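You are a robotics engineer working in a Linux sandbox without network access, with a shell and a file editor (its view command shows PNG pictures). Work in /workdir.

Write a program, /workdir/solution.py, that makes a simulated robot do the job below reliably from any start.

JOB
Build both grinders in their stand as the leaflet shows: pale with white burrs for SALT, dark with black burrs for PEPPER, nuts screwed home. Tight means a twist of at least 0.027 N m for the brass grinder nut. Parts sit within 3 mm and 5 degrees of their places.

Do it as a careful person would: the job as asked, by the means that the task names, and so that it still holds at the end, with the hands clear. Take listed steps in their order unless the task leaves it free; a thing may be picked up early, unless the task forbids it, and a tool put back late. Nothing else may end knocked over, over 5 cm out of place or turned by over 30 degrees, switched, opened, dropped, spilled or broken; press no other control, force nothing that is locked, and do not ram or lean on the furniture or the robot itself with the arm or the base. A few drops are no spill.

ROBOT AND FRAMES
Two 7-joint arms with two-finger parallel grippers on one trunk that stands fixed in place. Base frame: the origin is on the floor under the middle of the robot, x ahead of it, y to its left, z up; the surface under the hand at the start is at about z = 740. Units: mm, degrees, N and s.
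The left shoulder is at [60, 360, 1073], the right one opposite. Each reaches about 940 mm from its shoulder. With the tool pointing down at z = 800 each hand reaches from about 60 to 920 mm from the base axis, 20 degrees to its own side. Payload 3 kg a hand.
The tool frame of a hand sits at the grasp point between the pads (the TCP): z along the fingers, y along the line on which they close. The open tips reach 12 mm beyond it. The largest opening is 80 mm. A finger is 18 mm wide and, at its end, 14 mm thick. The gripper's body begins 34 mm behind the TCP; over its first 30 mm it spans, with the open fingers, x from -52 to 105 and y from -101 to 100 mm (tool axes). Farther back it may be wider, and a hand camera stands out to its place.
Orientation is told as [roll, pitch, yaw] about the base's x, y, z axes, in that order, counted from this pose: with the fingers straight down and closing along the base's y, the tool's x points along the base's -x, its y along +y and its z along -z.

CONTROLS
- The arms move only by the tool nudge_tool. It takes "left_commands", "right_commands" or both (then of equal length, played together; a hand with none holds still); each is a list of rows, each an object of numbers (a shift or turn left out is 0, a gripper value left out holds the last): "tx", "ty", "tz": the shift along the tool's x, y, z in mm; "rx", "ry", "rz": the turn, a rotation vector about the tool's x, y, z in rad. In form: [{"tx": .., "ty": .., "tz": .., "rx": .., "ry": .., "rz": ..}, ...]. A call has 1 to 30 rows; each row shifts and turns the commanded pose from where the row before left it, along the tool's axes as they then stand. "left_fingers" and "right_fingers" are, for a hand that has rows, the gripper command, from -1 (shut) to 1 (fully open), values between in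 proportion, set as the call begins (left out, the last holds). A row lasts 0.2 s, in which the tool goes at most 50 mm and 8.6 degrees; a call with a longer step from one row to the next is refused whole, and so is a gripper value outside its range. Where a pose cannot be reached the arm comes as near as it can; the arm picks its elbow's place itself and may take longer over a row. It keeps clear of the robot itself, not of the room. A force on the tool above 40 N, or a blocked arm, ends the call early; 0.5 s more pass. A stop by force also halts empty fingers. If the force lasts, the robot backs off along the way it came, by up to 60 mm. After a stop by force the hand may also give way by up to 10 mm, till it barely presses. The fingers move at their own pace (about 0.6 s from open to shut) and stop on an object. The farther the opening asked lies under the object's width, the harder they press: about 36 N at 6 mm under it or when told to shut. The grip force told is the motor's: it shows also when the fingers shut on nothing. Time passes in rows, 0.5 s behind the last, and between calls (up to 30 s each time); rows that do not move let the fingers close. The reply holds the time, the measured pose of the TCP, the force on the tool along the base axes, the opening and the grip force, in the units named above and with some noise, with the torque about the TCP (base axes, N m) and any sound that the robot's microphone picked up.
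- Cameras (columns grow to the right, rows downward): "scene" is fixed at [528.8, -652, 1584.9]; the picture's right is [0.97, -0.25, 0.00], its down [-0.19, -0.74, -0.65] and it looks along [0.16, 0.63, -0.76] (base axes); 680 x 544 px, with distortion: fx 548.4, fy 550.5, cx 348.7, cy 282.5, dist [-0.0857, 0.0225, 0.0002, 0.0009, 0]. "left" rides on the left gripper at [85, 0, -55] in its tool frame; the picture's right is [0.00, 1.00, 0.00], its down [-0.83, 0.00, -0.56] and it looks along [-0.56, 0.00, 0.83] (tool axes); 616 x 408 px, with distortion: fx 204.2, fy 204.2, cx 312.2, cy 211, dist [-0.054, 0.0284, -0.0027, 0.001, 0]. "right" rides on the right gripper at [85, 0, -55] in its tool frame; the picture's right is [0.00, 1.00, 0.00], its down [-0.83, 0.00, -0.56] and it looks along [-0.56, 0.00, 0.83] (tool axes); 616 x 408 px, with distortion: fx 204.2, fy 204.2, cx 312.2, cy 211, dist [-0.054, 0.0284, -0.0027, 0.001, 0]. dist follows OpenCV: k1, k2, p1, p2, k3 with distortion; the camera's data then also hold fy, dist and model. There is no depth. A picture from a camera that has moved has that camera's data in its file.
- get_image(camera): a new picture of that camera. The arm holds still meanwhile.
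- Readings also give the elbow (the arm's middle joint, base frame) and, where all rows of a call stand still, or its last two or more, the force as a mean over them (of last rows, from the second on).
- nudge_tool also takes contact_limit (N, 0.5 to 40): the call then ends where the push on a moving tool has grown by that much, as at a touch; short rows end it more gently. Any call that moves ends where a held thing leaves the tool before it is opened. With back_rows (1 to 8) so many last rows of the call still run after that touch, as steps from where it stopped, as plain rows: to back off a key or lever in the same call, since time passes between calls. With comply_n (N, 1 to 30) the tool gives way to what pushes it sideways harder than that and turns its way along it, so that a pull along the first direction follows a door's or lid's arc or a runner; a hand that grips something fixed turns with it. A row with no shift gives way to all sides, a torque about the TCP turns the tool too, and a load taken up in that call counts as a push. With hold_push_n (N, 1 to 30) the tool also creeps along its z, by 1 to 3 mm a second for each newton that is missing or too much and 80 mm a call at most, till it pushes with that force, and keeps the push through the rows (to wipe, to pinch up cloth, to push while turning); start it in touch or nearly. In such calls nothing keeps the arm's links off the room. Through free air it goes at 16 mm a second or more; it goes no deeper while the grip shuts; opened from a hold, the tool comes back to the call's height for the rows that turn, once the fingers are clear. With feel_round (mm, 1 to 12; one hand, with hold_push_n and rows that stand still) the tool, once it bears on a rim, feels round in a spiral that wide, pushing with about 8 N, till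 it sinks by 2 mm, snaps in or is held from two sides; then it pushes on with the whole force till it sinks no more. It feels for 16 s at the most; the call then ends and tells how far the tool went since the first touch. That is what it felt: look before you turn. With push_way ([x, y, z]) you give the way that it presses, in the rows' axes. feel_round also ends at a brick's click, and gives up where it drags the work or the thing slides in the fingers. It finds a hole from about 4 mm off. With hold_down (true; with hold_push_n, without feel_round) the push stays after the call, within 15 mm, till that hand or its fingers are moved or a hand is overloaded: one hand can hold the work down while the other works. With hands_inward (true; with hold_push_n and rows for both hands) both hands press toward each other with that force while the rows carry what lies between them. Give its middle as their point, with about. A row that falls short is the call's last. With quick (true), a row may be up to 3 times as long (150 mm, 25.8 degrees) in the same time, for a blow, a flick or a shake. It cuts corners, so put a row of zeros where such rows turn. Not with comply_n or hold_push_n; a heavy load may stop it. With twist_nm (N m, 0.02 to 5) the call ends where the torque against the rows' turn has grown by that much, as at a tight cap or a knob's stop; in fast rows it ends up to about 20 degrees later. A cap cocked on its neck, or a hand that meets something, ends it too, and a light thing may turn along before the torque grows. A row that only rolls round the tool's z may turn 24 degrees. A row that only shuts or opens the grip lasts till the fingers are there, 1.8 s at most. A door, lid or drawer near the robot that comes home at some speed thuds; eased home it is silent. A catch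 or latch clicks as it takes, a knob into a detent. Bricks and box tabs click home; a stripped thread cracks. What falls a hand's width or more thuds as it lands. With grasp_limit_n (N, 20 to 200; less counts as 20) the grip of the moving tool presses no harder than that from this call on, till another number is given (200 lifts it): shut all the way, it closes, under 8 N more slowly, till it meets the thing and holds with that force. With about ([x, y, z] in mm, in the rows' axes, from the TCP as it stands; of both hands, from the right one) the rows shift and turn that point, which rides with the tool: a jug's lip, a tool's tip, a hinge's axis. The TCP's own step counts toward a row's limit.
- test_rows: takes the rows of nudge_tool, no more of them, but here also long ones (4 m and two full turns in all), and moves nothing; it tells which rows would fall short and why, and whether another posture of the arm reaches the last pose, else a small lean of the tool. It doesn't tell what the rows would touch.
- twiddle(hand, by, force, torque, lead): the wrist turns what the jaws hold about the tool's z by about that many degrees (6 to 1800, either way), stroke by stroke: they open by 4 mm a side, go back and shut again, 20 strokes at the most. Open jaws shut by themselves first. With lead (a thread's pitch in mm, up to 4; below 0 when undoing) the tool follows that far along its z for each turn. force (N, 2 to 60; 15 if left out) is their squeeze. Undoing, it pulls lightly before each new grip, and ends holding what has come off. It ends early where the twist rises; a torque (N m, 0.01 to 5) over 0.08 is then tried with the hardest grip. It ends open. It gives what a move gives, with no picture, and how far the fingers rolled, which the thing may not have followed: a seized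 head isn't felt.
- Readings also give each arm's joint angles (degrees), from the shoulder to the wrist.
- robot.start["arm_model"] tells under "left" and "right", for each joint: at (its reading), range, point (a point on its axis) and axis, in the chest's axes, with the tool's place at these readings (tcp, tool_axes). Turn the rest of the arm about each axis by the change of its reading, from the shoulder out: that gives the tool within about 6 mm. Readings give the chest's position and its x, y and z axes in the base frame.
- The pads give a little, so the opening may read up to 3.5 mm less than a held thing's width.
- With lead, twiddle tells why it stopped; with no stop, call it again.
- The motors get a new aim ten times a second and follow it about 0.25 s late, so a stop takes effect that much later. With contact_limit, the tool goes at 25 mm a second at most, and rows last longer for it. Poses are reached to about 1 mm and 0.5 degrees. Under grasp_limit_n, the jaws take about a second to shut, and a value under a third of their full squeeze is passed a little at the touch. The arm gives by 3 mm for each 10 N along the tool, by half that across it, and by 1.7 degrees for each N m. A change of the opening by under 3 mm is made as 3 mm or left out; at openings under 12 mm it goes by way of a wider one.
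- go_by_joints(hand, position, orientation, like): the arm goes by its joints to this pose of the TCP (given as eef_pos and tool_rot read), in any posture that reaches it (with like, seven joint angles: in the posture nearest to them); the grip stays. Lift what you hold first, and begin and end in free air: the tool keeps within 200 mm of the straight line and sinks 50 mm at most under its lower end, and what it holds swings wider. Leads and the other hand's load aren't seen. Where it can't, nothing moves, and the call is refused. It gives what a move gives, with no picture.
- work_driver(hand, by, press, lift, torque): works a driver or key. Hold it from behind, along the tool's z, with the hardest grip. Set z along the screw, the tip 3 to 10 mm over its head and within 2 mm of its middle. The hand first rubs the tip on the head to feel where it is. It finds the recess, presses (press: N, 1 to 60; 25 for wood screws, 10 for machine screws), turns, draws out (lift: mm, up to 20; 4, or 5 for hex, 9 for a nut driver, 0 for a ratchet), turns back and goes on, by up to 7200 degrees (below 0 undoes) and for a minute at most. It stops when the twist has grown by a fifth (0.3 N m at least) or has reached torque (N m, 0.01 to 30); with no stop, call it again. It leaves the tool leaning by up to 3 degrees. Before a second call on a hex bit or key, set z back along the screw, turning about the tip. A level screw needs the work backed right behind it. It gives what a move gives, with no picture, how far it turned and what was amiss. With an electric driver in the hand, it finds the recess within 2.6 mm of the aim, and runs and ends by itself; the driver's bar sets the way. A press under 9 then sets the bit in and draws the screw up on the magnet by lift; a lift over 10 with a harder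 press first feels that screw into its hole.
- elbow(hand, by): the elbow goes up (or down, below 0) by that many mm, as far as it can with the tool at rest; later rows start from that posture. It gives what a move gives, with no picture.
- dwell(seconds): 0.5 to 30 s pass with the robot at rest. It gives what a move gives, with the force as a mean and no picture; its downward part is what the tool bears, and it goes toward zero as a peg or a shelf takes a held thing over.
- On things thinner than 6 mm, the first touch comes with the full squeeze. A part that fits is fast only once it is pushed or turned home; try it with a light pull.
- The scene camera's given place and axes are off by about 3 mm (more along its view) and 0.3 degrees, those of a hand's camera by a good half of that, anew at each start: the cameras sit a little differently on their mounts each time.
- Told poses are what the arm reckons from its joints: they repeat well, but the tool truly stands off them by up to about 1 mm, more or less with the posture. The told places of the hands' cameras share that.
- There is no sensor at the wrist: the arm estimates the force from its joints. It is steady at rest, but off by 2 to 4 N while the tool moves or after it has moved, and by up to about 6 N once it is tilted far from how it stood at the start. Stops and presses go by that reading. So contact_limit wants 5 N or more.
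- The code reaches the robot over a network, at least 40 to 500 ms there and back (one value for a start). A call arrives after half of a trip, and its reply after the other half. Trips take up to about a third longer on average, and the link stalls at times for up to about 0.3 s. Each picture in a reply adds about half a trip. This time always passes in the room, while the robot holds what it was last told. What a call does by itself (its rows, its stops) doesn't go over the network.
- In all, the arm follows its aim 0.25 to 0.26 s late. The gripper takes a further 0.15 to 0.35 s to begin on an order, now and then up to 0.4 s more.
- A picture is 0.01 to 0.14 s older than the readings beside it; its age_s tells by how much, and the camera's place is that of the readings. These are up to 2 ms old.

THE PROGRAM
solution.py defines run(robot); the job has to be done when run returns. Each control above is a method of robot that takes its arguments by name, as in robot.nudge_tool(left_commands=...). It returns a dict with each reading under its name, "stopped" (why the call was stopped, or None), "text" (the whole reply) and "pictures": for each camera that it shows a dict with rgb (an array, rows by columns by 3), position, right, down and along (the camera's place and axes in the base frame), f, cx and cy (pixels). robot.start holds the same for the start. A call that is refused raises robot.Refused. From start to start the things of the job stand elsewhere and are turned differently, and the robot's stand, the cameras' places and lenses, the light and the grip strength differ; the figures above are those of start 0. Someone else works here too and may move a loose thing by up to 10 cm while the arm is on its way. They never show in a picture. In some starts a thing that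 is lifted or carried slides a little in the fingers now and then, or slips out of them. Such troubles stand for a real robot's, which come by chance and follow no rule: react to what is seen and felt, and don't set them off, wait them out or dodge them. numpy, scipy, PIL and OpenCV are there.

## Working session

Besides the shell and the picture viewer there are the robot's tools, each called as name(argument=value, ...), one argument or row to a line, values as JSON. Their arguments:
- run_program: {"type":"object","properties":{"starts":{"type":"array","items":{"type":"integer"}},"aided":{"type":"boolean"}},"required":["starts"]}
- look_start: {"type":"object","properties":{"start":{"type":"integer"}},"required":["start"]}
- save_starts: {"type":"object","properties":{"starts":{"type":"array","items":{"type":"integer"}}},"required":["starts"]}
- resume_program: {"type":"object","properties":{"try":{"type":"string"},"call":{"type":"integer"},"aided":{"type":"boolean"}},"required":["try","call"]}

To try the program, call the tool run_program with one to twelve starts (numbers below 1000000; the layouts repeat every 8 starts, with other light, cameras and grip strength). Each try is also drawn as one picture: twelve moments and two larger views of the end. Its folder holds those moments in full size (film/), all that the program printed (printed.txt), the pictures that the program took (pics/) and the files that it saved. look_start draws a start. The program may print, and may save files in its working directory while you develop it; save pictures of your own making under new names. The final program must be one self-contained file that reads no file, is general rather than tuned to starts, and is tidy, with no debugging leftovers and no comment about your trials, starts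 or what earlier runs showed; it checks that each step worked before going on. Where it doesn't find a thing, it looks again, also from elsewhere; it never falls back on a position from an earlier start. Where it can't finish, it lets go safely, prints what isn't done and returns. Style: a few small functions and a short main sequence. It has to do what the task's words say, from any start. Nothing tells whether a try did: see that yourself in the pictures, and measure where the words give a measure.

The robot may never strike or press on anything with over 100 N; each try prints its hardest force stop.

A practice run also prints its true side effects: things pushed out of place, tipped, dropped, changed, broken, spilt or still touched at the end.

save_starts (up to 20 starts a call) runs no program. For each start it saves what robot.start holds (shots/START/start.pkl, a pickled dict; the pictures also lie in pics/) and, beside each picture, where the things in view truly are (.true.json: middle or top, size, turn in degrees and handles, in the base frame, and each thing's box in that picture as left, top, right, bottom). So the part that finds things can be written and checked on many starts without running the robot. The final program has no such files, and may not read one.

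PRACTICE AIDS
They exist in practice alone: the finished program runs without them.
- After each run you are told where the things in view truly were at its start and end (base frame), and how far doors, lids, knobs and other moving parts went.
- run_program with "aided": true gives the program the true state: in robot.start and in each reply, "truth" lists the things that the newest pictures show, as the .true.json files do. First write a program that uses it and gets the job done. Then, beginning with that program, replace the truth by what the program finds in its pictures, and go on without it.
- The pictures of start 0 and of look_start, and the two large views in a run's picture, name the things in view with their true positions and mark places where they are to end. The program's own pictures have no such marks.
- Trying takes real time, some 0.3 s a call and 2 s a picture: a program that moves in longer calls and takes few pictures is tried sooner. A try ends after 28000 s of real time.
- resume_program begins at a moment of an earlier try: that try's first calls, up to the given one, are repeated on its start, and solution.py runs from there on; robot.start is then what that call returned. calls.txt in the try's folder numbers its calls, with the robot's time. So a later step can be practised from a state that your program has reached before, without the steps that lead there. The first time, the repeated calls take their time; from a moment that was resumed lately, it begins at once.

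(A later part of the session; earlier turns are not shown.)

```bash
cd /workdir && ls dev && wc -l dev/*.py && cat dev/build.sh dev/final.sh && cat dev/job.py
```

```text
aided.py
aided2.py
arm.py
arm1.py
arm2.py
base.py
build.sh
cal.py
clean.py
data.py
drops.py
ds.py
fake.py
fall.py
final.sh
geo.py
harness.py
job.py
job1.py
job2.py
job3.py
k2.py
kin.py
layouts.pkl
mont.py
motion.py
motion_old.py
plan0.py
probe.py
prof.py
see.py
see1.py
see2.py
see3.py
sheet.py
smoke.py
sub.py
surv.py
sv.py
tail.py
   162 dev/aided.py
   167 dev/aided2.py
   233 dev/arm.py
   157 dev/arm1.py
   204 dev/arm2.py
    89 dev/base.py
    22 dev/cal.py
    28 dev/clean.py
    12 dev/data.py
    52 dev/drops.py
    33 dev/ds.py
    13 dev/fake.py
   116 dev/fall.py
    38 dev/geo.py
    17 dev/harness.py
   604 dev/job.py
   396 dev/job1.py
   567 dev/job2.py
   587 dev/job3.py
    20 dev/k2.py
    40 dev/kin.py
    15 dev/mont.py
    94 dev/motion.py
    94 dev/motion_old.py
    69 dev/plan0.py
    33 dev/probe.py
    40 dev/prof.py
   456 dev/see.py
   234 dev/see1.py
   251 dev/see2.py
   292 dev/see3.py
    17 dev/sheet.py
    15 dev/smoke.py
     5 dev/sub.py
    14 dev/surv.py
    25 dev/sv.py
    59 dev/tail.py
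  5270 total
cd /workdir
cat dev/see.py dev/arm.py dev/job.py dev/tail.py > solution.py
cd /workdir
cat dev/see.py dev/arm.py dev/job.py | grep -v '  #D$' > solution.py
python -c "import solution" && grep -c '' solution.py && grep -nE '#D|say\(|note|trace|truth' solution.py


NAMES = ('SALT', 'PEPPER')
SURVEY = ((610, 110), (725, 110), (830, 110), (840, 340), (725, 340), (610, 340))
SWEEP = (25, 50, 25, 0, -19, -38, -19, 0)


class Bench:
    """The arms and what is known of the table: the stand, what is built in it, the loose parts and the clutter."""

    def __init__(self, robot):
        readings = dict(robot.start)
        self.arms = [Arm(robot, side, readings) for side in ('left', 'right')]
        self.built, self.tight = [[], []], [False, False]
        self.loose = {}  # the lie of each loose part, by (kind, grinder)
        self.middle = self.yaw = self.clutter = self.scenery = None

    def pocket(self, i):
        return self.middle + turn(self.yaw) @ POCKETS[i]

    def seat(self, kind, i):
        return upright(self.pocket(i), PARTS[kind].seat)

    def due(self, i):
        return next((kind for kind in PARTS if kind not in self.built[i]), None)

    def missing(self):
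        return [(kind, i) for kind in PARTS for i in (0, 1) if kind not in self.built[i] and (kind, i) not in self.loose]

    def obstacles(self, but_part=None, but_pocket=None):
        """The parts and the stand as upright cylinders (x, y, radius, top)."""
        found = [columns(kind, lie) for (kind, i), lie in self.loose.items() if (kind, i) != but_part]
        found += [columns(kind, self.seat(kind, i)) for i in {0, 1} - {but_pocket} for kind in self.built[i]]
        if but_pocket is None:
            slab = itertools.product(np.linspace(-97, 97, 15), np.linspace(-36, 36, 6), [0])
            found += [(*(self.middle + turn(self.yaw) @ cell)[:2], 10, TABLE + 22) for cell in slab]
        return np.vstack([np.empty((0, 4)), *found])

    def surroundings(self, but_part=None):
        return np.vstack([self.obstacles(but_part), self.clutter])

    def arms_for(self, place):
        """Both arms, first the one on this side of the stand."""
        return self.arms if place[1] > self.middle[1] else self.arms[::-1]

    def make_room_for(self, arm):
        for other in self.arms:
            if other is not arm:
                other.park()

    def overview(self, x, y, z):
        """Pictures of the whole table, from places shifted by x, y and z."""
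        for arm in self.arms:
            self.make_room_for(arm)
            for spot in SURVEY:
                yield arm.look_from(np.array([spot[0] + x, (spot[1] + y) * arm.sign, 950 + z, 0, 22]))
                note('survey', arm)  #D

    def close_ups(self, spot):
        """Pictures of a spot from all round, each from as low as the hand can go."""
        arm, obstacles = self.arms_for(spot)[0], self.surroundings()
        self.make_room_for(arm)
        for angle in (-20, 50, 120, 190):
            poses = [arm.facing(np.r_[spot[:2], z], angle, lean) for z in range(810, 940, 20) for lean in (0, 20, -20, 40)]
            pose = next((pose for pose in poses if arm.can_stand(pose, obstacles)), None)
            if pose is not None:
                yield arm.look_from(pose)
                note('close', arm)  #D
        arm.rise()

    def fitted(self, kind, i, arm=None):
        """Looks at grinder i from the side, and tells whether it has this part."""
        seat, obstacles = self.seat(kind, i), self.surroundings()
        arm = arm or self.arms_for(seat)[0]
        self.make_room_for(arm)
        spot = seat[:3] - 130 * turn(arm.bearing(seat))[:, 0]
        leans = (45, 35) if np.linalg.norm((spot - arm.shoulder)[:2]) > 660 else (38,)
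        poses = [arm.facing(at_height(spot, z), 0, lean) for z in np.linspace(seat[2] + 35, HIGH, 8) for lean in leans]
        view = arm.look_from(next((pose for pose in poses if arm.can_stand(pose, obstacles)), poses[-1]))
        note('check', arm, Key(kind, i))  #D
        arm.rise()
        if arm.twisted:
            arm.park()
        return shows_last(view, self.pocket(i), list(PARTS)[:list(PARTS).index(kind) + 1])

    def survey(self):
        """Looks the table over with both hand cameras, and again from elsewhere if something is missing."""
        for shift in ((0, 0, 0), (-50, -50, 15), (-25, 60, 30)):
            views = list(self.overview(*shift))
            plan = plan_view(views, 18)
            stands = [find_stand(views, plan, self.built)]
            if self.middle is not None:
                stands.append(fit_stand(views, self.middle, self.yaw, self.built))
            middle, yaw, quality = max(stands, key=lambda stand: stand[2])
            if quality > 0.28:
                self.middle, self.yaw = middle, yaw
                self.loose = {key: lie for key, lie in self.loose.items() if present(views, key[0], lie)}
                self.find_missing(views, plan)
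                self.mark_clutter(plan)
                note_survey(self, quality)  #D
                for kind, i in self.missing():
                    if self.scenery is not None and self.due(i) == kind and self.fitted(kind, i):
                        self.built[i].append(kind)
                if not self.missing():
                    break
        if self.middle is None:
            raise Trouble('the stand is not in sight')
        if self.scenery is None:
            standing = np.vstack([columns(kind, lie) for (kind, _), lie in self.loose.items() if kind != 'shaft'])
            self.scenery = cv2.dilate(plan['hidden'], np.ones((5, 5))) * (1 - covered(standing, 8))
            self.pair_off()

    def find_missing(self, views, plan):
        """Gives each missing part the best sighting on a free place. After a mishap it may lie, or be in its grinder."""
        mishap, wanted = self.scenery is not None, self.missing()
        found = [(*sighting, key) for key in wanted for sighting in seen_standing(views, plan, *key)]
        if mishap and wanted:
            low, known = plan_view(views, 12), np.maximum(self.scenery, covered(self.obstacles(), 2))
            found += [(*sighting, key) for key in wanted for sighting in seen_lying(views, low, known, *key)]
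        for _, lie, (kind, i) in sorted(found, key=lambda sighting: -sighting[0]):
            spot = middle_of(kind, lie)
            if (kind, i) not in self.loose and gaps(spot[None] * [1, 1, 0], self.obstacles())[0] > size(kind)[0] / 2:
                self.loose[kind, i] = lie
                if mishap and (kind != 'shaft' or lie[4]):
                    self.inspect((kind, i), nearest(views, spot, 2))

    def inspect(self, key, views=()):
        """Looks closely at how a part lies, and forgets it if it is not there."""
        spot = middle_of(key[0], self.loose[key])
        views = [*views, *self.close_ups(spot)]
        heading = self.loose.pop(key)[3]
        if views:
            lie, quality = examine(views, key[0], spot, heading)
            note_lie(key, lie, quality, len(views))  #D
            if quality > 0.36:
                self.loose[key] = lie

    def pair_off(self):
        """Of two parts that are alike, each grinder gets the one on its side."""
        for kind in ('foot', 'spring', 'nut'):
            if (kind, 0) in self.loose and (kind, 1) in self.loose:
                pair = self.loose[kind, 0], self.loose[kind, 1]
                self.loose[kind, 0], self.loose[kind, 1] = sorted(pair, key=lambda lie: lie[:3] @ turn(self.yaw)[:, 0])

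    def mark_clutter(self, plan):
        """Whatever else covers the table is an obstacle, taken to be the taller the wider it is."""
        inset = CELL * cv2.distanceTransform(np.uint8(plan['solid']), cv2.DIST_L2, 3)
        other = ((inset > 3) & (covered(self.obstacles(), 10) == 0))[::5, ::5]
        inset = inset[::5, ::5][other]
        self.clutter = np.c_[GRID[::5, ::5, :2][other], 8 + 0 * inset, TABLE + (2.5 * inset - 30).clip(20)]

    def free_spots(self, arm):
        """The roomiest places on the table within easy reach of an arm."""
        spots = np.array(list(itertools.product(range(660, 830, 40), range(100, 430, 40), [0]))) * [1, arm.sign, 1]
        return spots[np.argsort(-gaps(spots, self.surroundings()))[:20]]

    def sight_stand(self, views):
        middle, yaw, quality = fit_stand(views, self.middle, self.yaw, self.built)
        note_stand(self, middle, yaw, quality)  #D
        if quality < 0.32:
            raise Trouble('the stand is not where it was')
        self.middle, self.yaw = middle, yaw

    def axis(self, view, i):
        """Where grinder i stands, measured on what is built of it."""
        if not self.built[i]:
            return self.pocket(i)
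        move, quality = fit([view], lambda eye: stack_edges(self.built[i], eye), self.pocket(i), [2.5 * X, 2.5 * Y], 5)
        say('     stack', move[:2], round(quality, 2))  #D
        return self.pocket(i) + move[:3] * (quality > 0.35)


class Carry:
    """One part on its way from the hand's pose take to the pose put, in its grinder or on the table."""

    def __init__(self, bench, arm, key, take, lie, width, opening):
        self.bench, self.arm, self.key, self.take, self.width, self.opening = bench, arm, key, take, width, opening
        self.kind, self.i = key
        self.part, self.fallen = PARTS[self.kind], lie[4] != 0
        self.origin, self.put, self.high, self.to_table = lie, None, None, None
        self.hold_as(take, lie)

    def hold_as(self, pose, lie):
        self.slant = pose[4] + lie[4]  # the hand's lean at which the part is upright
        self.hold = (lie - pose)[:3] @ slanted(*lie[3:])  # from the TCP to the part's underside, in the part's axes

    def part_at(self, pose):
        angles = pose[3], self.slant - pose[4]
        return np.r_[pose[:3] + slanted(*angles) @ self.hold, angles]

    def hand_at(self, lie):
        return np.r_[lie[:3] - slanted(*lie[3:]) @ self.hold, lie[3], (self.slant - lie[4] + 180) % 360 - 180]

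    def over(self, axis, height):
        """The hand's pose that has the part upright on axis with its underside at height."""
        return self.hand_at(upright(axis, height, self.put[3]))

    def aim(self, put, to_table, *others):
        """Takes put as the goal, and tells whether the arm can make the whole way and the other poses."""
        self.put, self.to_table = put, to_table
        below = [pose[2] - self.part_at(pose)[2] for pose in (self.take, put)]
        self.high = max(HIGH, CLEAR + max(*below, depth(put[4]) + 10) + 10 * self.fallen)
        above = at_height(self.take, self.high)
        self.bench.make_room_for(self.arm)
        lookout = [] if to_table else [self.lookout()]
        return self.arm.reaches([above, self.take, above, *lookout, at_height(put, self.high), *others, put])

    def sight(self, lie, span):
        """How the part lies, after checking that neither it nor a neighbour has been moved."""
        view = self.arm.look()
        found, quality = locate([view], self.kind, lie, [span * X, span * Y])
        note('hover' if span > 4 else 'low', self.arm, self, found, quality)  #D
        if quality < 0.28 or any(gone(view, kind, other) for (kind, _), other in self.bench.loose.items()):
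            raise Trouble('a part has been moved')
        self.take = shifted(self.take, *(found - lie)[:2])
        return found

    def watch(self, lifted=True):
        """Measures how the part sits in the fingers, and returns the picture with the part screened off."""
        view = self.arm.look()
        pose = np.r_[view.tcp, self.arm.pose[3:]]
        lie = self.part_at(pose)
        if self.fallen:
            lever = (middle_of(self.kind, lie) - view.tcp) @ turn(pose[3])
            swing = PITCH + np.r_[np.cross([0, np.radians(1), 0], lever), 0, 0, 0]
            lie, _ = locate([view], self.kind, lie, [10 * swing, 1.5 * Y], 6)
        before = lie  #D
        lie, quality = locate_held(view, self.kind, lie, lifted)
        note('watch', self.arm, self, lie, quality, lie - before)  #D
        if quality < 0.25 or not self.arm.holds(self.width):
            raise Trouble('it is not held well')
        self.hold_as(pose, np.r_[lie[:3], pose[3], lie[4]])
        radius, height = size(self.kind)
        view.screens = [(*(lie[:3] + z * slanted(*lie[3:])[:, 2]), radius + 1) for z in np.linspace(0, height, 12)]
        return view

    def pick(self):
        arm, lie = self.arm, self.bench.loose[self.key]
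        clear = columns(self.kind, lie)[:, 3].max() + 8 + depth(self.take[4]) - self.take[2]
        arm.travel(at_height(self.take, HIGH), width=self.opening)
        lie = self.sight(lie, 3 if self.fallen else 7)
        arm.move(shifted(self.take, z=clear), 25)
        self.sight(lie, 1.5 if self.fallen else 3)
        arm.settle(shifted(self.take, z=clear - 4))
        if arm.lower(self.take[2], 4) > 3:
            raise Trouble('the fingers do not get round it')
        arm.grip(0)
        lie, self.take = self.part_at(self.take), arm.pose
        self.hold_as(np.r_[self.take[:3], 0, self.slant - lie[4]], lie)
        self.hold[1] = 0
        say('   grip', arm.width, self.width, self.hold)  #D
        if not self.to_table:
            self.watch(lifted=False)
        elif not arm.holds(self.width, 3 + self.width / 5):
            raise Trouble('it is not held well')
        self.origin = self.part_at(self.take)
        arm.move(shifted(self.take, z=20), 5)
        maybe_drop(self)  #D
        arm.rise(self.high)

    def lookout(self):
        """A pose from which the camera has the grinder in view, past the part."""
        heading, lean = self.put[3:]
        back = (-75, 0, 0) if lean >= 0 else (60, -70 * self.arm.sign, 0)
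        return np.r_[(self.put[:3] + turn(heading) @ back)[:2], self.high, heading, max(lean, -22)]

    def line_up(self):
        """Brings the part just over what it goes onto, and returns the hand's pose there."""
< truncated lines 353-368 >
..."
        miss = self.arm.lower(height - 4 - self.hold[2]) - 4
        say('     push', round(miss, 1), self.arm.pose, self.arm.read('contact_force'))  #D
        return miss

    def insert(self, above):
        """Lowers the part onto the grinder; where it lands on a rim, it tries again along a spiral."""
        arm, gap, step = self.arm, self.part.entry - self.part.stop, 0
        for tries_left in reversed(range(50)):
            arm.settle(shifted(above, *turn(137.5 * step)[:2, 0] * 0.45 * step ** 0.5))
            miss = self.push(self.part.stop)
            if miss < 2:
                return
            if not tries_left:
                raise Trouble('it does not go in')
            step = step + 1 if tries_left > 1 else 0
            if miss > gap + 1.5:  # higher than the rim, so it has slid in the fingers
                say('     !! RECAL', round(miss - gap, 1))  #D
                self.hold[2] -= miss - gap
                step = 0
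            above = at_height(above, arm.pose[2] + min(gap, 12) + 1.5)
            arm.move(at_height(arm.pose, above[2]), 10)

    def key_on(self):
        """Turns the crown to and fro on the shaft until it drops over the square, and lowers it."""
        arm, middle = self.arm, np.r_[self.arm.pose[:3], self.put[3], self.slant]
        for angle in 3 * SWEEP:
            if arm.pose[2] + self.hold[2] < self.part.stop - 3.5:
                break
            arm.press(5, arm.rows([arm.facing(at_height(middle, arm.pose[2]), angle, self.slant)], swing=4))
            say('     key', angle, arm.pose)  #D
        arm.move(at_height(middle, arm.pose[2]))
        if self.push(self.part.seat) > 4:
            raise Trouble('it does not go onto the square')

    def let_go(self):
        self.arm.grip(self.width + 14)
        self.arm.rise()

    def install(self):
        """Puts the part in its grinder and looks whether it is in its place."""
        arm, bench = self.arm, self.bench
        self.insert(self.line_up())
        if self.kind == 'crown':
            self.key_on()
        self.let_go()
        del bench.loose[self.key]
        if not bench.fitted(*self.key, arm):
            raise Trouble('it is not seen in its place')
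        bench.built[self.i].append(self.kind)

    def set_down(self, pose):
        self.arm.travel(at_height(pose, self.high))
        self.arm.move(shifted(pose, z=25), 20)
        self.arm.settle(shifted(pose, z=20))
        self.arm.lower(pose[2] - 3)

    def carry_out(self):
        self.pick()
        if not self.to_table:
            return self.install()
        self.set_down(self.put)
        self.let_go()
        self.bench.loose[self.key] = self.part_at(self.put)
        self.bench.inspect(self.key)

    def give_up(self):
        """Clears the hand. What it still holds goes back, except a nut that may have caught its thread."""
        place = self.part_at(self.arm.pose)[:3]
        caught = self.kind == 'nut' and np.linalg.norm(place - self.bench.seat(*self.key)[:3]) < 10
        if self.arm.holds(self.width, self.width - 3) and np.linalg.norm(place - self.origin[:3]) > 3 and not caught:
            with contextlib.suppress(Trouble):
                self.set_down(self.hand_at(self.origin))
        self.let_go()
        self.arm.park()


def best_first(options):
    return sorted(options, key=lambda option: -option[0])


def plan_fitting(bench, key):
    """A carry that takes a standing part straight to its grinder, if there is one."""
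    (kind, i), lie = key, bench.loose[key]
    part, opening = PARTS[kind], PARTS[kind].width + 16
    seat = upright(bench.pocket(i), part.seat if kind == 'crown' else part.stop)
    round_part, round_seat = bench.surroundings(key), bench.obstacles(key, i)

    def roomy_poses(arm, lie, lean, obstacles):
        above = part.tips + 12 * np.cos(np.radians(lean)) + 9 * np.sin(np.radians(lean))
        poses = {angle: arm.facing(shifted(lie, z=above), angle, lean) for angle in range(-20, 200, 10)}
        rooms = {angle: arm.room(pose, opening, obstacles) for angle, pose in poses.items()}
        return best_first((room - abs(angle) / 50, poses[angle]) for angle, room in rooms.items() if room > 0)[:3]

    for arm in bench.arms_for(lie):
        options = []
        for lean in range(part.leans[0], part.leans[2] + 1, 5):
            takes, puts = roomy_poses(arm, lie, lean, round_part), roomy_poses(arm, seat, lean, round_seat)
            for (a, take), (b, put) in itertools.product(takes, puts):
                ends = [arm.facing(shifted(put, z=37), angle, lean) for angle in (min(SWEEP), max(SWEEP)) if kind == 'crown']
                if arm.spans(*ends):
                    options.append((min(a, b) + (a + b) / 10 - abs(lean - part.leans[1]) / 12, take, put, ends))
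        for _, take, put, ends in best_first(options)[:60]:
            carry = Carry(bench, arm, key, take, upright(lie, lie[2], take[3]), part.width, opening)
            if carry.aim(put, False, *ends):
                return carry


def grasps(bench, arm, key):
    """The ways to take a part across its axis however it lies, as (merit, carry). The jaws line up a slender part."""
    kind, lie = key[0], bench.loose[key]
    up, own, others = slanted(*lie[3:])[:, 2], columns(kind, lie), bench.surroundings(key)
    most_skew = 0.65 if size(kind)[1] > 3 * size(kind)[0] else 0.1
    for height, angle, lean in itertools.product(GRIPS[kind], range(-20, 280, 10), range(-35, 51, 5)):
        point = lie[:3] + height * up
        take = arm.facing(np.r_[point[:2], max(point[2], TABLE + 1.5 + depth(lean))], angle, lean)
        ahead, skew, _ = up @ turn(take[3])
        if abs(skew) < most_skew and take[2] - point[2] < 13:
            width = 2 * max(radius for radius, level in sections(kind) if abs(level - height) < 8)
            opening = min(80, (width + 20 * abs(skew)) / np.sqrt(1 - skew ** 2) + 10)
            if arm.room(take, opening, own) > 0 and (room := arm.room(take, opening, others)) > 0:
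                angles = take[3], np.degrees(np.arctan2(ahead, up[2]))
                lined_up = np.r_[point - height * slanted(*angles)[:, 2], angles]
                merit = min(room, 8) - 12 * abs(skew) - (take[2] - point[2]) / 4 - abs(lean - 10) / 40 - angle / 200
                merit -= abs(height - size(kind)[1] / 2) / 12
                yield merit, Carry(bench, arm, key, take, lined_up, width, opening)


def landings(bench, carry, tilt):
    """The hand's poses that put a part down at this tilt on a free spot; a shaft can only stand in its foot."""
    arm, obstacles = carry.arm, bench.surroundings(carry.key)
    if carry.kind == 'shaft' and tilt == 0:
        poses = [carry.hand_at(arm.facing(bench.seat(*carry.key), angle, 0)) for angle in range(100, 270, 10)]
        rooms = [(arm.room(pose, carry.opening, obstacles) - abs(k - 8) / 5, pose) for k, pose in enumerate(poses)]
        yield from [pose for room, pose in best_first(rooms) if room > 3]
        return
    angles = sorted(range(0, 181, 30), key=lambda angle: abs(angle - 90 - (tilt if carry.kind == 'shaft' else 0)))
    for spot, angle in itertools.product(bench.free_spots(arm), angles):
        lie = resting(carry.kind, spot, arm.bearing(spot) + arm.sign * angle, tilt)
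        pose, body = carry.hand_at(lie), columns(carry.kind, lie)
        pose[2] = max(pose[2], TABLE + 1.5 + depth(pose[4]))
        if (gaps(body * [1, 1, 0, 0], obstacles) - body[:, 2]).min() > 20 and arm.room(pose, carry.width + 14, obstacles) > 8:
            yield pose


def plan_rescue(bench, key):
    """A carry that stands a part up, or turns it part of the way, or at least takes it to a free spot."""
    options = []
    for rank, arm in enumerate(bench.arms_for(bench.loose[key])):
        for merit, carry in grasps(bench, arm, key):
            now = carry.slant - carry.take[4]
            tilts = (94, -94) if carry.kind == 'shaft' else (0, 7, -7, 14, -14, 90, -90, 97, -97, 104, -104, now)
            if carry.kind == 'shaft' and -60 <= carry.slant <= -35 and carry.hold[2] < -100:
                options.append((merit - 6 * rank, carry, 0))
            for tilt in tilts:
                pose = carry.hand_at(resting(carry.kind, np.zeros(2), 0, tilt))
                fall = max(0, TABLE + 1.5 + depth(pose[4]) - pose[2])
                if fall < 4 and -55 < pose[4] < 62:
                    options.append((merit - 6 * rank - fall / 2 - abs(tilt) / 4, carry, tilt))
    for _, carry, tilt in best_first(options)[:40]:
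        for put in itertools.islice(landings(bench, carry, tilt), 3):
            if carry.aim(put, carry.kind != 'shaft' or tilt != 0):
                return carry


def plan_next(bench, key):
    """The next carry on the way to fitting a part: its own, or one that clears a neighbour away."""
    def distance(other):
        body = columns(key[0], bench.loose[key])
        return (gaps(body * [1, 1, 0, 0], columns(other[0], bench.loose[other])) - body[:, 2]).min()

    if bench.loose[key][4] == 0 and (carry := plan_fitting(bench, key)):
        return carry
    for other in sorted(bench.loose, key=distance)[:4]:
        if distance(other) < 50 and (other[0] != 'shaft' or bench.loose[other][4]) and (carry := plan_rescue(bench, other)):
            return carry


def fit_part(bench, kind, i):
    """Puts one part in its place; after a mishap it looks the table over and starts anew."""
    for _ in range(10):
        if (kind, i) in bench.missing():
            bench.survey()
        if kind in bench.built[i]:
            return
        if (kind, i) not in bench.loose:
            raise Trouble(f'the {kind} for {NAMES[i]} is not in sight')
        carry = plan_next(bench, (kind, i))
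        if carry is None:
            print(f'The {kind} for {NAMES[i]}: no hand gets at it')
            say('!! TROUBLE no plan')  #D
            del bench.loose[kind, i]
            continue
        say('PLAN', carry.key, carry.arm.side, carry.take, carry.put, 'table' * carry.to_table, carry.hold, round(carry.slant))  #D
        try:
            carry.carry_out()
        except Trouble as trouble:
            print(f'The {carry.kind} for {NAMES[carry.i]}: {trouble}')
            say('!! TROUBLE', trouble)  #D
            carry.give_up()
            bench.loose.pop(carry.key, None)
            bench.survey()
    if kind not in bench.built[i]:
        raise Trouble(f'the {kind} for {NAMES[i]} could not be fitted')


@contextlib.contextmanager
def crown_held(arm, axis, heading):
    """Holds the crown from the side, with the fingers pointing along heading, so that the shaft cannot turn."""
    pose = np.r_[axis[:2], 872, heading + 180 * arm.sign, -84]
    along = np.r_[frame(*pose[3:])[:, 2], 0, 0]
    before = pose - 98 * along
    arm.travel(at_height(arm.home, ALOFT), width=78)
    arm.swing_to(at_height(before, ALOFT), [95, 90, -75, 80, -40, 40, 95])
    try:
        arm.move(before, 25)
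        arm.settle(pose - 43 * along)
        arm.move(pose - 8 * along, 6, contact_limit=7)
        arm.grip(0, grasp_limit_n=20)
        say('     holds', arm.pose, arm.width, arm.read('gripper_force'), arm.read('joint angles'))  #D
        if not arm.holds(PARTS['crown'].width):
            raise Trouble('the crown is not held')
        yield
    finally:
        arm.grip(78, grasp_limit_n=200)
        arm.move(before, 15)
        arm.swing_home()


def turn_nut(arm, pose):
    """Turns the nut stroke by stroke until it is tight twice running. A leaning hand makes short strokes."""
    stroke = 150 if pose[4] < 4 else 50
    stops = 0
    for _ in range(3600 // stroke):
        arm.roll_to(pose, -stroke / 2 - arm.sign * (stroke - 50) / 2)
        stopped = arm.call('twiddle', hand=arm.side, by=stroke, lead=0.8, torque=0.07)
        note_nut(arm, _, stopped)  #D
        stops = stops + 1 if 'twist' in stopped else 0
        if stops == 2:
            return arm.roll_to(pose, 0)
    raise Trouble('it does not come tight')


def screw_down(arm, pose):
    """Brings the hand round the nut, screws it down, and looks whether it has sunk onto the crown."""
    above = at_height(pose, 1040) + (0, 0, 0, 0, 10)
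    try:
        arm.travel(above, width=34)
        arm.settle(at_height(pose, HIGH))
        arm.lower(pose[2], 3)
        lie, quality = locate([arm.look()], 'nut', upright(pose, PARTS['nut'].seat), [3 * X, 3 * Y])
        note('nut', arm, None, lie, quality)  #D
        say('     centre', lie[:2] - pose[:2])  #D
        if quality < 0.3:
            raise Trouble('it is not on the shaft')
        turn_nut(arm, np.r_[lie[:2], pose[2:]])
        lie, quality = locate([arm.look()], 'nut', shifted(lie, z=-3), [5 * Z])
        note('done', arm, None, lie, quality)  #D
        say('     nut at', lie[2])  #D
        if lie[2] > PARTS['nut'].seat - 2.5:
            raise Trouble('it is not down on the crown')
    finally:
        arm.grip(34)
        arm.rise()
        arm.move(above, 25)
        arm.travel(at_height(arm.home, above[2]))
        arm.park()


def screw_home(bench, i):
    """One hand holds the crown while the other screws the nut down."""
    arm, helper = bench.arms_for(bench.pocket(i))
    bench.make_room_for(arm)
    bearing = arm.bearing(bench.pocket(i))
    arm.travel(arm.facing(np.r_[(bench.pocket(i) - 60 * turn(bearing)[:, 0])[:2], HIGH], 0, 15), width=34)
    view = arm.look()
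    note('nutaxis', arm)  #D
    bench.sight_stand([view])
    axis = bench.axis(view, i)
    arm.park()
    poses = [arm.facing(np.r_[axis[:2], 911], 30, lean) for lean in range(32)]
    to_other = (bench.yaw + 180 * i - bearing + 180) % 360 - 180
    with crown_held(helper, axis, bearing + to_other - np.clip(to_other, -90, 90)):
        screw_down(arm, next((pose for pose in poses if arm.spans(pose)), poses[-1]))
    bench.tight[i] = True


def close_grinder(bench, i):
    """Puts the nut on and screws it home; after a mishap it looks where the nut is and starts anew."""
    for _ in range(3):
        fit_part(bench, 'nut', i)
        try:
            return screw_home(bench, i)
        except Trouble as trouble:
            print(f'The nut for {NAMES[i]}: {trouble}')
            say('!! TROUBLE', trouble)  #D
            if not bench.fitted('nut', i):
                bench.built[i].remove('nut')


def build(bench):
    bench.survey()
    for kind in ('foot', 'shaft', 'ring', 'spring', 'body', 'crown'):
        for i in (1, 0) if kind == 'body' else (0, 1):
            fit_part(bench, kind, i)
    for i in (0, 1):
        close_grinder(bench, i)


def run(robot):
    bench = Bench(robot)
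    try:
        build(bench)
    except Trouble as trouble:
        print('Stopped:', trouble)
    for arm in bench.arms:
        with contextlib.suppress(Trouble):
            arm.park()
    for name, built, tight in zip(NAMES, bench.built, bench.tight):
        missing = [f'{kind} not fitted' for kind in PARTS if kind not in built] + ['nut not tight'] * (not tight)
        print(f'{name}:', ', '.join(missing) or 'built')
```

```bash
cd /workdir && cat dev/arm.py
```

```text
CLEAR = 915.0  # nothing on the table is as tall as this
HIGH = 945.0  # where an empty hand travels
ALOFT = 1110.0  # where an arm has room to change its posture
REACH = 710.0  # from shoulder to wrist


class Trouble(Exception):
    """A step did not work."""


def frame(heading, lean):
    """Tool axes with the camera on the side of heading and the fingers leaning that way."""
    return slanted(heading, -lean) * [1, -1, -1]


@functools.cache
def hand_points(opening):
    points = []
    for low, high in hand_boxes(opening):
        step = 8 + abs(high[2]) / 8
        points += itertools.product(*[np.linspace(a, b, int((b - a) / step) + 2) for a, b in zip(low, high)])
    return np.array(points)


def depth(lean):
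    """How far the hand reaches below the TCP."""
    return -(hand_points(0) @ frame(0, lean)[2]).min()


def shifted(pose, x=0, y=0, z=0, heading=0):
    return pose + [x, y, z, heading, 0]


def at_height(pose, z):
    return np.r_[pose[:2], z, pose[3:]]


def row(shift, axes, ahead):
    """The row that shifts a tool with these axes by shift (base frame) and turns it to the axes ahead."""
    values = np.r_[shift @ axes, Rotation.from_matrix(axes.T @ ahead).as_rotvec()]
    return dict(zip(('tx', 'ty', 'tz', 'rx', 'ry', 'rz'), values.tolist()))


class Arm:
    """One arm with its hand camera. A pose is [x, y, z, heading, lean] of the TCP."""

    def __init__(self, robot, side, readings):
        self.robot, self.side, self.readings = robot, side, readings
        self.sign = 1 if side == 'left' else -1
        self.shoulder = np.array([60, 360 * self.sign, 1073])
        self.home = np.array([580, 400 * self.sign, 1000, 0, 10.0])
        self.missed = []  # the poses that the hand did not get to
        picture = robot.start['pictures'][side]
        self.mount = (picture['position'] - self.read('eef_pos')) @ self.axes
        self.offset = camera_offset(View(picture, self.read('eef_pos'), self.axes, self.width, np.zeros(3)))

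    def read(self, name):
        return np.array(self.readings[f'{self.side}_{name}'], float)

    @property
    def width(self):
        return float(self.read('grip_width'))

    @property
    def axes(self):
        return Rotation.from_euler('xyz', self.read('tool_rot'), degrees=True).as_matrix() * [-1, 1, -1]

    @property
    def pose(self):
        place, axes = self.read('eef_pos'), self.axes
        least = self.bearing(place) + 110 * self.sign - 180
        heading = (np.degrees(np.arctan2(axes[0, 1], -axes[1, 1])) - least) % 360 + least
        return np.r_[place, heading, np.degrees(np.arctan2(axes[2, 0], -axes[2, 2]))]

    def bearing(self, place):
        return np.degrees(np.arctan2(place[1] - self.shoulder[1], place[0] - self.shoulder[0]))

    def facing(self, place, angle, lean):
        """The pose at place with its heading angle degrees outward of the line from the shoulder."""
        return np.r_[place[:3], self.bearing(place) + self.sign * angle, lean]

    def wrist(self, pose):
        along = frame(*pose[3:])[:, 2]
        behind = pose[:3] - 210 * along
        aside = np.cross(along, np.cross(self.shoulder - behind, along))
        return behind + 88 * aside / np.linalg.norm(aside)

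    def spans(self, *poses):
        return all(np.linalg.norm(self.wrist(pose) - self.shoulder) < REACH for pose in poses)

    def room(self, pose, opening, obstacles):
        """How far hand and wrist stay from the obstacles, up to 15 mm; 0 if the pose is out of reach or too low."""
        if not self.spans(pose) or pose[2] - depth(pose[4]) < TABLE + 1:
            return 0
        near = obstacles[np.linalg.norm(obstacles[:, :2] - pose[:2], axis=1) < 240]
        points = hand_points(round(opening)) @ frame(*pose[3:]).T + pose[:3]
        points = points[points[:, 2] < near[:, 3].max(initial=0) + 15]
        return min(gaps(points, near).min(initial=15), gaps(self.wrist(pose)[None], obstacles)[0] - 60)

    def look(self):
        reply = self.robot.get_image(camera=self.side)
        self.truth = reply.get('truth'); SHOTS[0] += 1  #D
        picture = reply['pictures'][self.side]
        return View(picture, picture['position'] - self.axes @ self.mount, self.axes, self.width, self.offset)

    def look_from(self, pose):
        """A picture from pose, or from as near to it as the hand gets."""
        with contextlib.suppress(Trouble):
            self.travel(at_height(pose, max(pose[2], HIGH)), width=80)
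            if pose[2] < HIGH:
                self.play(self.rows([pose]) + [{}])
        return self.look()

    def call(self, control, **arguments):
        """Runs a control and returns why it stopped, if it did."""
        try:
            self.readings.update(getattr(self.robot, control)(**arguments))
        except self.robot.Refused as refusal:
            raise Trouble(f'{control} was refused: {refusal}') from refusal
        trace(self, control, arguments)  #D
        stopped = self.readings['stopped'] or ''
        if 'left the tool' in stopped:
            raise Trouble(f'it slipped out of the {self.side} hand')
        return stopped

    def nudge(self, rows, width=None, **options):
        if width is not None:
            options[self.side + '_fingers'] = min(width, 80) / 40 - 1
        return self.call('nudge_tool', **{self.side + '_commands': rows}, **options)

    def play(self, rows, **options):
        for first in range(0, len(rows), 30):
            if self.nudge(rows[first:first + 30], **options):
                return

    def rows(self, path, step=40, swing=7):
        """Rows of at most step mm and swing degrees that lead through the poses of path."""
        last, axes, rows = self.pose, self.axes, []
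        for goal in path:
            count = int(max(np.linalg.norm((goal - last)[:3]) / step, np.linalg.norm((goal - last)[3:]) / swing)) + 1
            for pose in np.linspace(last, goal, count + 1)[1:]:
                rows.append(row((goal - last)[:3] / count, axes, frame(*pose[3:])))
                axes = frame(*pose[3:])
            last = goal
        return rows

    def reaches(self, path):
        """Whether the hand can follow path, and has not fallen short at any of its poses before."""
        if any(np.linalg.norm(at_height(pose - missed, 0)) < 12 for pose in path[1:] for missed in self.missed):
            return False
        try:
            return 'short' not in self.robot.test_rows(**{self.side + '_commands': self.rows(path, 900, 60)})['text']
        except self.robot.Refused:
            return False

    def can_stand(self, pose, obstacles):
        """Whether the open hand can come down to pose, well clear of the obstacles."""
        return self.room(pose, 80, obstacles) > 14 and self.reaches([at_height(self.pose, HIGH), at_height(pose, HIGH), pose])

    def move(self, goal, step=40, **options):
        for _ in range(2):
            self.play(self.rows([goal], step) + [{}], **options)
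            if np.linalg.norm(self.pose - goal) < 6:
                return
        self.missed.append(goal)
        raise Trouble(f'the {self.side} hand does not get to {goal[:3].round()}')

    def settle(self, goal):
        for _ in range(4):
            self.move(goal, 20)
            if np.linalg.norm((self.pose - goal)[:2]) < 0.35:
                return

    def rise(self, height=HIGH):
        height = max(height, CLEAR + 10 + depth(self.pose[4]))
        if self.pose[2] < height - 3:
            self.play(self.rows([at_height(self.pose, height)], 25) + [{}])
        if self.pose[2] < CLEAR + depth(self.pose[4]):
            raise Trouble(f'the {self.side} hand does not get clear')

    def travel(self, goal, **options):
        self.rise(goal[2])
        self.move(goal, 35, **options)

    def lower(self, height, step=1.5):
        """Goes straight down to height or to a light touch, and tells how far above height it is then."""
        way = height - self.pose[2]
        count = int(abs(way) / step) + 1
        self.play(count * [row(Z[:3] * way / count, self.axes, self.axes)], contact_limit=7)
        return self.pose[2] - height

    def roll_to(self, pose, roll):
        """Spins the open hand back to pose, rolled about the fingers by roll degrees."""
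        axes = frame(*pose[3:]) @ turn(roll)
        angle = Rotation.from_matrix(self.axes.T @ axes).as_rotvec(degrees=True)[2]
        count = int(abs(angle) / 20) + 1
        spun = self.axes @ turn(angle)
        self.nudge(count * [{'rz': np.radians(angle) / count}] + [row((pose - self.pose)[:3], spun, axes)])

    def press(self, push, rows, **options):
        return self.nudge(rows, hold_push_n=push, push_way=(-self.axes[2]).tolist(), **options)

    def grip(self, width, **options):
        for _ in range(2):
            self.nudge([{}], width, **options)

    def holds(self, width, slack=3.5):
        return abs(self.width - width + 1) < slack and self.read('gripper_force') > 12

    def swing_to(self, pose, joints):
        """Goes by the joints to a pose that needs another posture of the arm."""
        angles = Rotation.from_matrix(frame(*pose[3:]) * [-1, 1, -1]).as_euler('xyz', degrees=True)
        self.call('go_by_joints', hand=self.side, position=pose[:3].tolist(), orientation=angles.tolist(), like=joints)

    def swing_home(self):
        self.rise(ALOFT)
        self.swing_to(at_height(self.home, ALOFT), [0, 0, 0, 125, 0, 45, -180])

    @property
    def twisted(self):
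        return abs(self.read('joint angles')[4]) > 90

    def park(self):
        """Takes the hand home, by the joints if the arm has twisted itself or does not get there otherwise."""
        with contextlib.suppress(Trouble):
            if np.linalg.norm(self.pose - self.home) > 8:
                self.travel(self.home)
        if np.linalg.norm(self.pose - self.home) > 8 or self.twisted:
            say('!! SWING HOME', self.side, self.pose, self.read('joint angles'))  #D
            self.swing_home()
            self.move(self.home)
```

```bash
cd /workdir && sed -n 262,305p dev/job.py && cat dev/tail.py dev/harness.py dev/smoke.py dev/sub.py /tmp/probe_foot.py
```

```text
        """A pose from which the camera has the grinder in view, past the part."""
        heading, lean = self.put[3:]
        back = (-75, 0, 0) if lean >= 0 else (60, -70 * self.arm.sign, 0)
        return np.r_[(self.put[:3] + turn(heading) @ back)[:2], self.high, heading, max(lean, -22)]

    def line_up(self):
        """Brings the part just over what it goes onto, and returns the hand's pose there."""
        arm, bench, entry = self.arm, self.bench, self.part.entry
        arm.travel(self.lookout())
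        far = self.watch()
        bench.sight_stand([far])
        axis = bench.axis(far, self.i)
        arm.move(at_height(self.over(axis, 0), self.high))
        arm.move(self.over(axis, entry + 7), 20)
        near = self.watch()
        if entry < 800:
            bench.sight_stand([far, near])
            axis = bench.axis(near, self.i)
        note_axis(self, axis)  #D
        return self.over(axis, entry + 3)

    def push(self, height):
        """Lowers the part, and tells how far above height its underside stops."""
        miss = self.arm.lower(height - 4 - self.hold[2]) - 4
        say('     push', round(miss, 1), self.arm.pose, self.arm.read('contact_force'))  #D
        return miss

    def insert(self, above):
        """Lowers the part onto the grinder; where it lands on a rim, it tries again along a spiral."""
        arm, gap, step = self.arm, self.part.entry - self.part.stop, 0
        for tries_left in reversed(range(50)):
            arm.settle(shifted(above, *turn(137.5 * step)[:2, 0] * 0.45 * step ** 0.5))
            miss = self.push(self.part.stop)
            if miss < 2:
                return
            if not tries_left:
                raise Trouble('it does not go in')
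            step = step + 1 if tries_left > 1 else 0
            if miss > gap + 1.5:  # higher than the rim, so it has slid in the fingers
                say('     !! RECAL', round(miss - gap, 1))  #D
                self.hold[2] -= miss - gap
                step = 0
            above = at_height(above, arm.pose[2] + min(gap, 12) + 1.5)
            arm.move(at_height(arm.pose, above[2]), 10)


import pickle
np.set_printoptions(precision=1, suppress=True, linewidth=200)
LOG = []; CLOCK = [0]
TRUE = {'foot':['grinder foot']*2,'shaft':['white burr shaft','black burr shaft'],'ring':['white burr ring','black burr ring'],'spring':['grinder spring']*2,'body':['pale grinder body','dark grinder body'],'crown':['pale grinder crown','dark grinder crown'],'nut':['brass grinder nut']*2}
SEEN = []; SHOTS = [0]
def say(*a):
    with open('dev.txt', 'a') as f: print(f'{CLOCK[0]:.0f}', *a, file=f)
def trace(arm, c, a):
    r = arm.readings; CLOCK[0] = r['t']
    if r['stopped'] and not ('contact_limit' in a and 'as much as was asked' in r['stopped']) and c != 'twiddle': say('     !! stop', c, r['stopped'][:150])
    for l in r['text'].split('\n'):
        if 'sound' in l.lower() or 'heard' in l.lower(): say('     !! sound', l[:120])
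def truly(truth, name, near):
    c = [t for t in truth or [] if t['name'] == name]
    return min(c, key=lambda t: np.linalg.norm(np.subtract(t['centre'][:2], near[:2]))) if c else None
def note(tag, arm, carry=None, lie=None, q=None, slid=None, better=None):
    e = dict(tag=tag, side=arm.side, truth=arm.truth, pose=arm.pose, axes=arm.axes, width=arm.width, t=CLOCK[0], lie=lie, q=q, slid=slid, better=better, n=SHOTS[0] - 1)
    if carry: e.update(kind=carry.kind, i=carry.i)
    if isinstance(carry, Carry): e.update(hold=carry.hold.copy(), slant=carry.slant)
    LOG.append(e); pickle.dump(LOG, open('log.pkl', 'wb')); SEEN[:] = arm.truth or []
    if lie is None: return
    kind = carry.kind if carry else 'nut'; m = middle_of(kind, lie)
    t = truly(arm.truth, TRUE[kind][carry.i if carry else 0], m)
    s = f'   {tag} q {q:.2f} w {arm.width}' + (f' tilt {lie[4]:.1f}' if abs(lie[4]) > 1.5 else '')
    if slid is not None: s += f' slid {slid[2]:.1f}' + ' !! SLID' * bool(slid[2] < -1.6)
    if t:
        err = m - t['centre']
        s += f" err {err} t{t['tilt']}" + ' !! OFF' * bool(np.linalg.norm(err) > 4 or abs(t['tilt'] - abs(lie[4])) > 5)
    say(s)
def note_lie(key, lie, q, n):
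    m = middle_of(key[0], lie); t = truly(SEEN, TRUE[key[0]][key[1]], m)
    say('   INSPECT', key, m, lie[3:], f'q {q:.2f} views {n}', t and f"err {m - t['centre']} true tilt {t['tilt']}")
def note_survey(bench, q):
    T = [t for e in LOG[-12:] for t in e['truth'] or []]
    errs = {k: round(float(np.linalg.norm(np.subtract(t['centre'][:2], middle_of(k[0], b)[:2]))), 1) for k, b in bench.loose.items() if (t := truly(T, TRUE[k[0]][k[1]], middle_of(k[0], b)))}
    say('SURVEY stand', bench.middle, round(bench.yaw, 1), round(q, 2), 'max err', max(errs.values(), default=0), 'clutter', len(bench.clutter), *[f'!! MISSING {k}' for k in bench.missing()], *[f'!! WRONG {k} {v}' for k, v in errs.items() if v > 5])
def note_stand(bench, middle, yaw, q):
    say('     stand', (middle - bench.middle)[:2], round(yaw - bench.yaw, 1), round(q, 2))
def note_axis(carry, axis):
    t = truly(SEEN, 'grinder foot', axis)
    if t and carry.kind != 'foot': say('     axis-foot', axis[:2] - t['centre'][:2])
def note_nut(arm, k, stopped):
    r = arm.readings; s = ''
    if (k % 8 == 0 or stopped) and arm.truth:
        arm.look(); note('turn', arm); n = truly(SEEN, 'brass grinder nut', arm.pose)
        c = min([t for t in SEEN if 'crown' in t['name']], key=lambda t: np.linalg.norm(np.subtract(t['centre'][:2], arm.pose[:2])), default=None)
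        s = f"nut {n and (n['centre'], n['yaw'], n['tilt'], n['foot_top_z'])} crown {c and (c['centre'], c['yaw'], c['tilt'])}"
    if s or stopped: say('     twiddle', k, r.get('fingers rolled'), stopped and stopped[:40], arm.pose[:3], s)
class Key(NamedTuple):
    kind: str
    i: int
DROPS = []; RNG = np.random.default_rng(0)
def maybe_drop(c):
    if c.key in DROPS and not c.to_table:
        DROPS.remove(c.key); h = RNG.uniform(60, 120); say('!! TEST DROP', c.key, round(h))
        c.arm.move(shifted(c.take, z=h), 25); c.arm.play(c.arm.rows([c.arm.pose + [RNG.uniform(-25, 5), RNG.uniform(-20, 20), 0, 0, RNG.uniform(*((-30, -5) if c.take[4] > 30 else (5, 30)))]]) + [{}]); c.arm.nudge([{}], c.width + 4); c.arm.nudge([{}], c.width + 14)
        raise Trouble('test drop')
def build(bench):
    global RNG
    RNG = np.random.default_rng(int(bench.arms[0].robot.start['pictures']['left']['rgb'].sum()))
    keys = [(k, i) for k in KINDS for i in (0, 1)]
    DROPS[:] = [keys[n] for n in RNG.permutation(len(keys))[:NDROPS]]; say('DROPS', DROPS)
    bench.survey(); alive = [0, 1]; bench.fitted('foot', 0)
    for kind in list(PARTS)[:LAST]:
        for i in (1, 0) if kind == 'body' else (0, 1):
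            if i in alive:
                try: close_grinder(bench, i) if kind == 'nut' else fit_part(bench, kind, i)
                except Trouble as t:
                    say('!! DEAD', kind, i, t); print('DEAD', kind, i, t); alive.remove(i)
                    for k in PARTS:
                        if (k, i) in bench.missing(): bench.built[i].append(k) if False else GIVEN.append((k, i))
GIVEN = []
_missing = Bench.missing
Bench.missing = lambda self: [k for k in _missing(self) if k not in GIVEN]
import sys,warnings; sys.path.insert(0,'/workdir/dev')
warnings.simplefilter('error',RuntimeWarning)
from fake import *
import clean
S.note_survey=lambda *a:None
for run in sys.argv[1:] or ['035_start47']:
    R=clean.Run(run); n0=len([f for f in R.fs if os.path.basename(f).startswith('000_')])
    b=bench(); b.overview=lambda *a:[R.view(k) for k in range(n0,n0+12)]; b.survey(); print(run,'missing',b.missing())
    for kind in S.PARTS:
        for i in ((1,0) if kind=='body' else (0,1)):
            c=S.plan_next(b,(kind,i)); assert c and c.key==(kind,i),(kind,i); assert np.isfinite(b.surroundings()).all()
            del b.loose[kind,i]; b.built[i].append(kind)
    for kind in S.PARTS:
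        for tilt in S.RESTS[kind]: assert np.isfinite(S.columns(kind,S.resting(kind,np.array([700.,0]),30,tilt))).all()
print('ok')
def sub(f,*pairs):
    s=open(f).read()
    for a,b in zip(pairs[::2],pairs[1::2]):
        assert s.count(a)==1,(f,a,s.count(a)); s=s.replace(a,b)
    open(f,'w').write(s)
import numpy as np
from scipy.spatial.transform import Rotation
def show(robot, tag, r, pic=True):
    print(tag, r['right_eef_pos'], r['right_tool_rot'], 'F', r['right_contact_force'], 'M', r['right_moment'], 'w', r['right_grip_width'], (r['stopped'] or '')[:110], 't', r['t'])
    if pic:
        for t in robot.get_image(camera='right')['truth']:
            if t['name'] in ('grinder foot', 'grinder stand') and t['centre'][1] < 20: print('     ', t['name'], t['centre'], 'yaw', t['yaw'], 'tilt', t['tilt'], t['foot_top_z'])
def run(robot):
    r = robot.start; show(robot, 'start', r)
    axes = Rotation.from_euler('xyz', r['right_tool_rot'], degrees=True).as_matrix() * [-1, 1, -1]
    down = (-axes[2]).tolist()
    MODE
```

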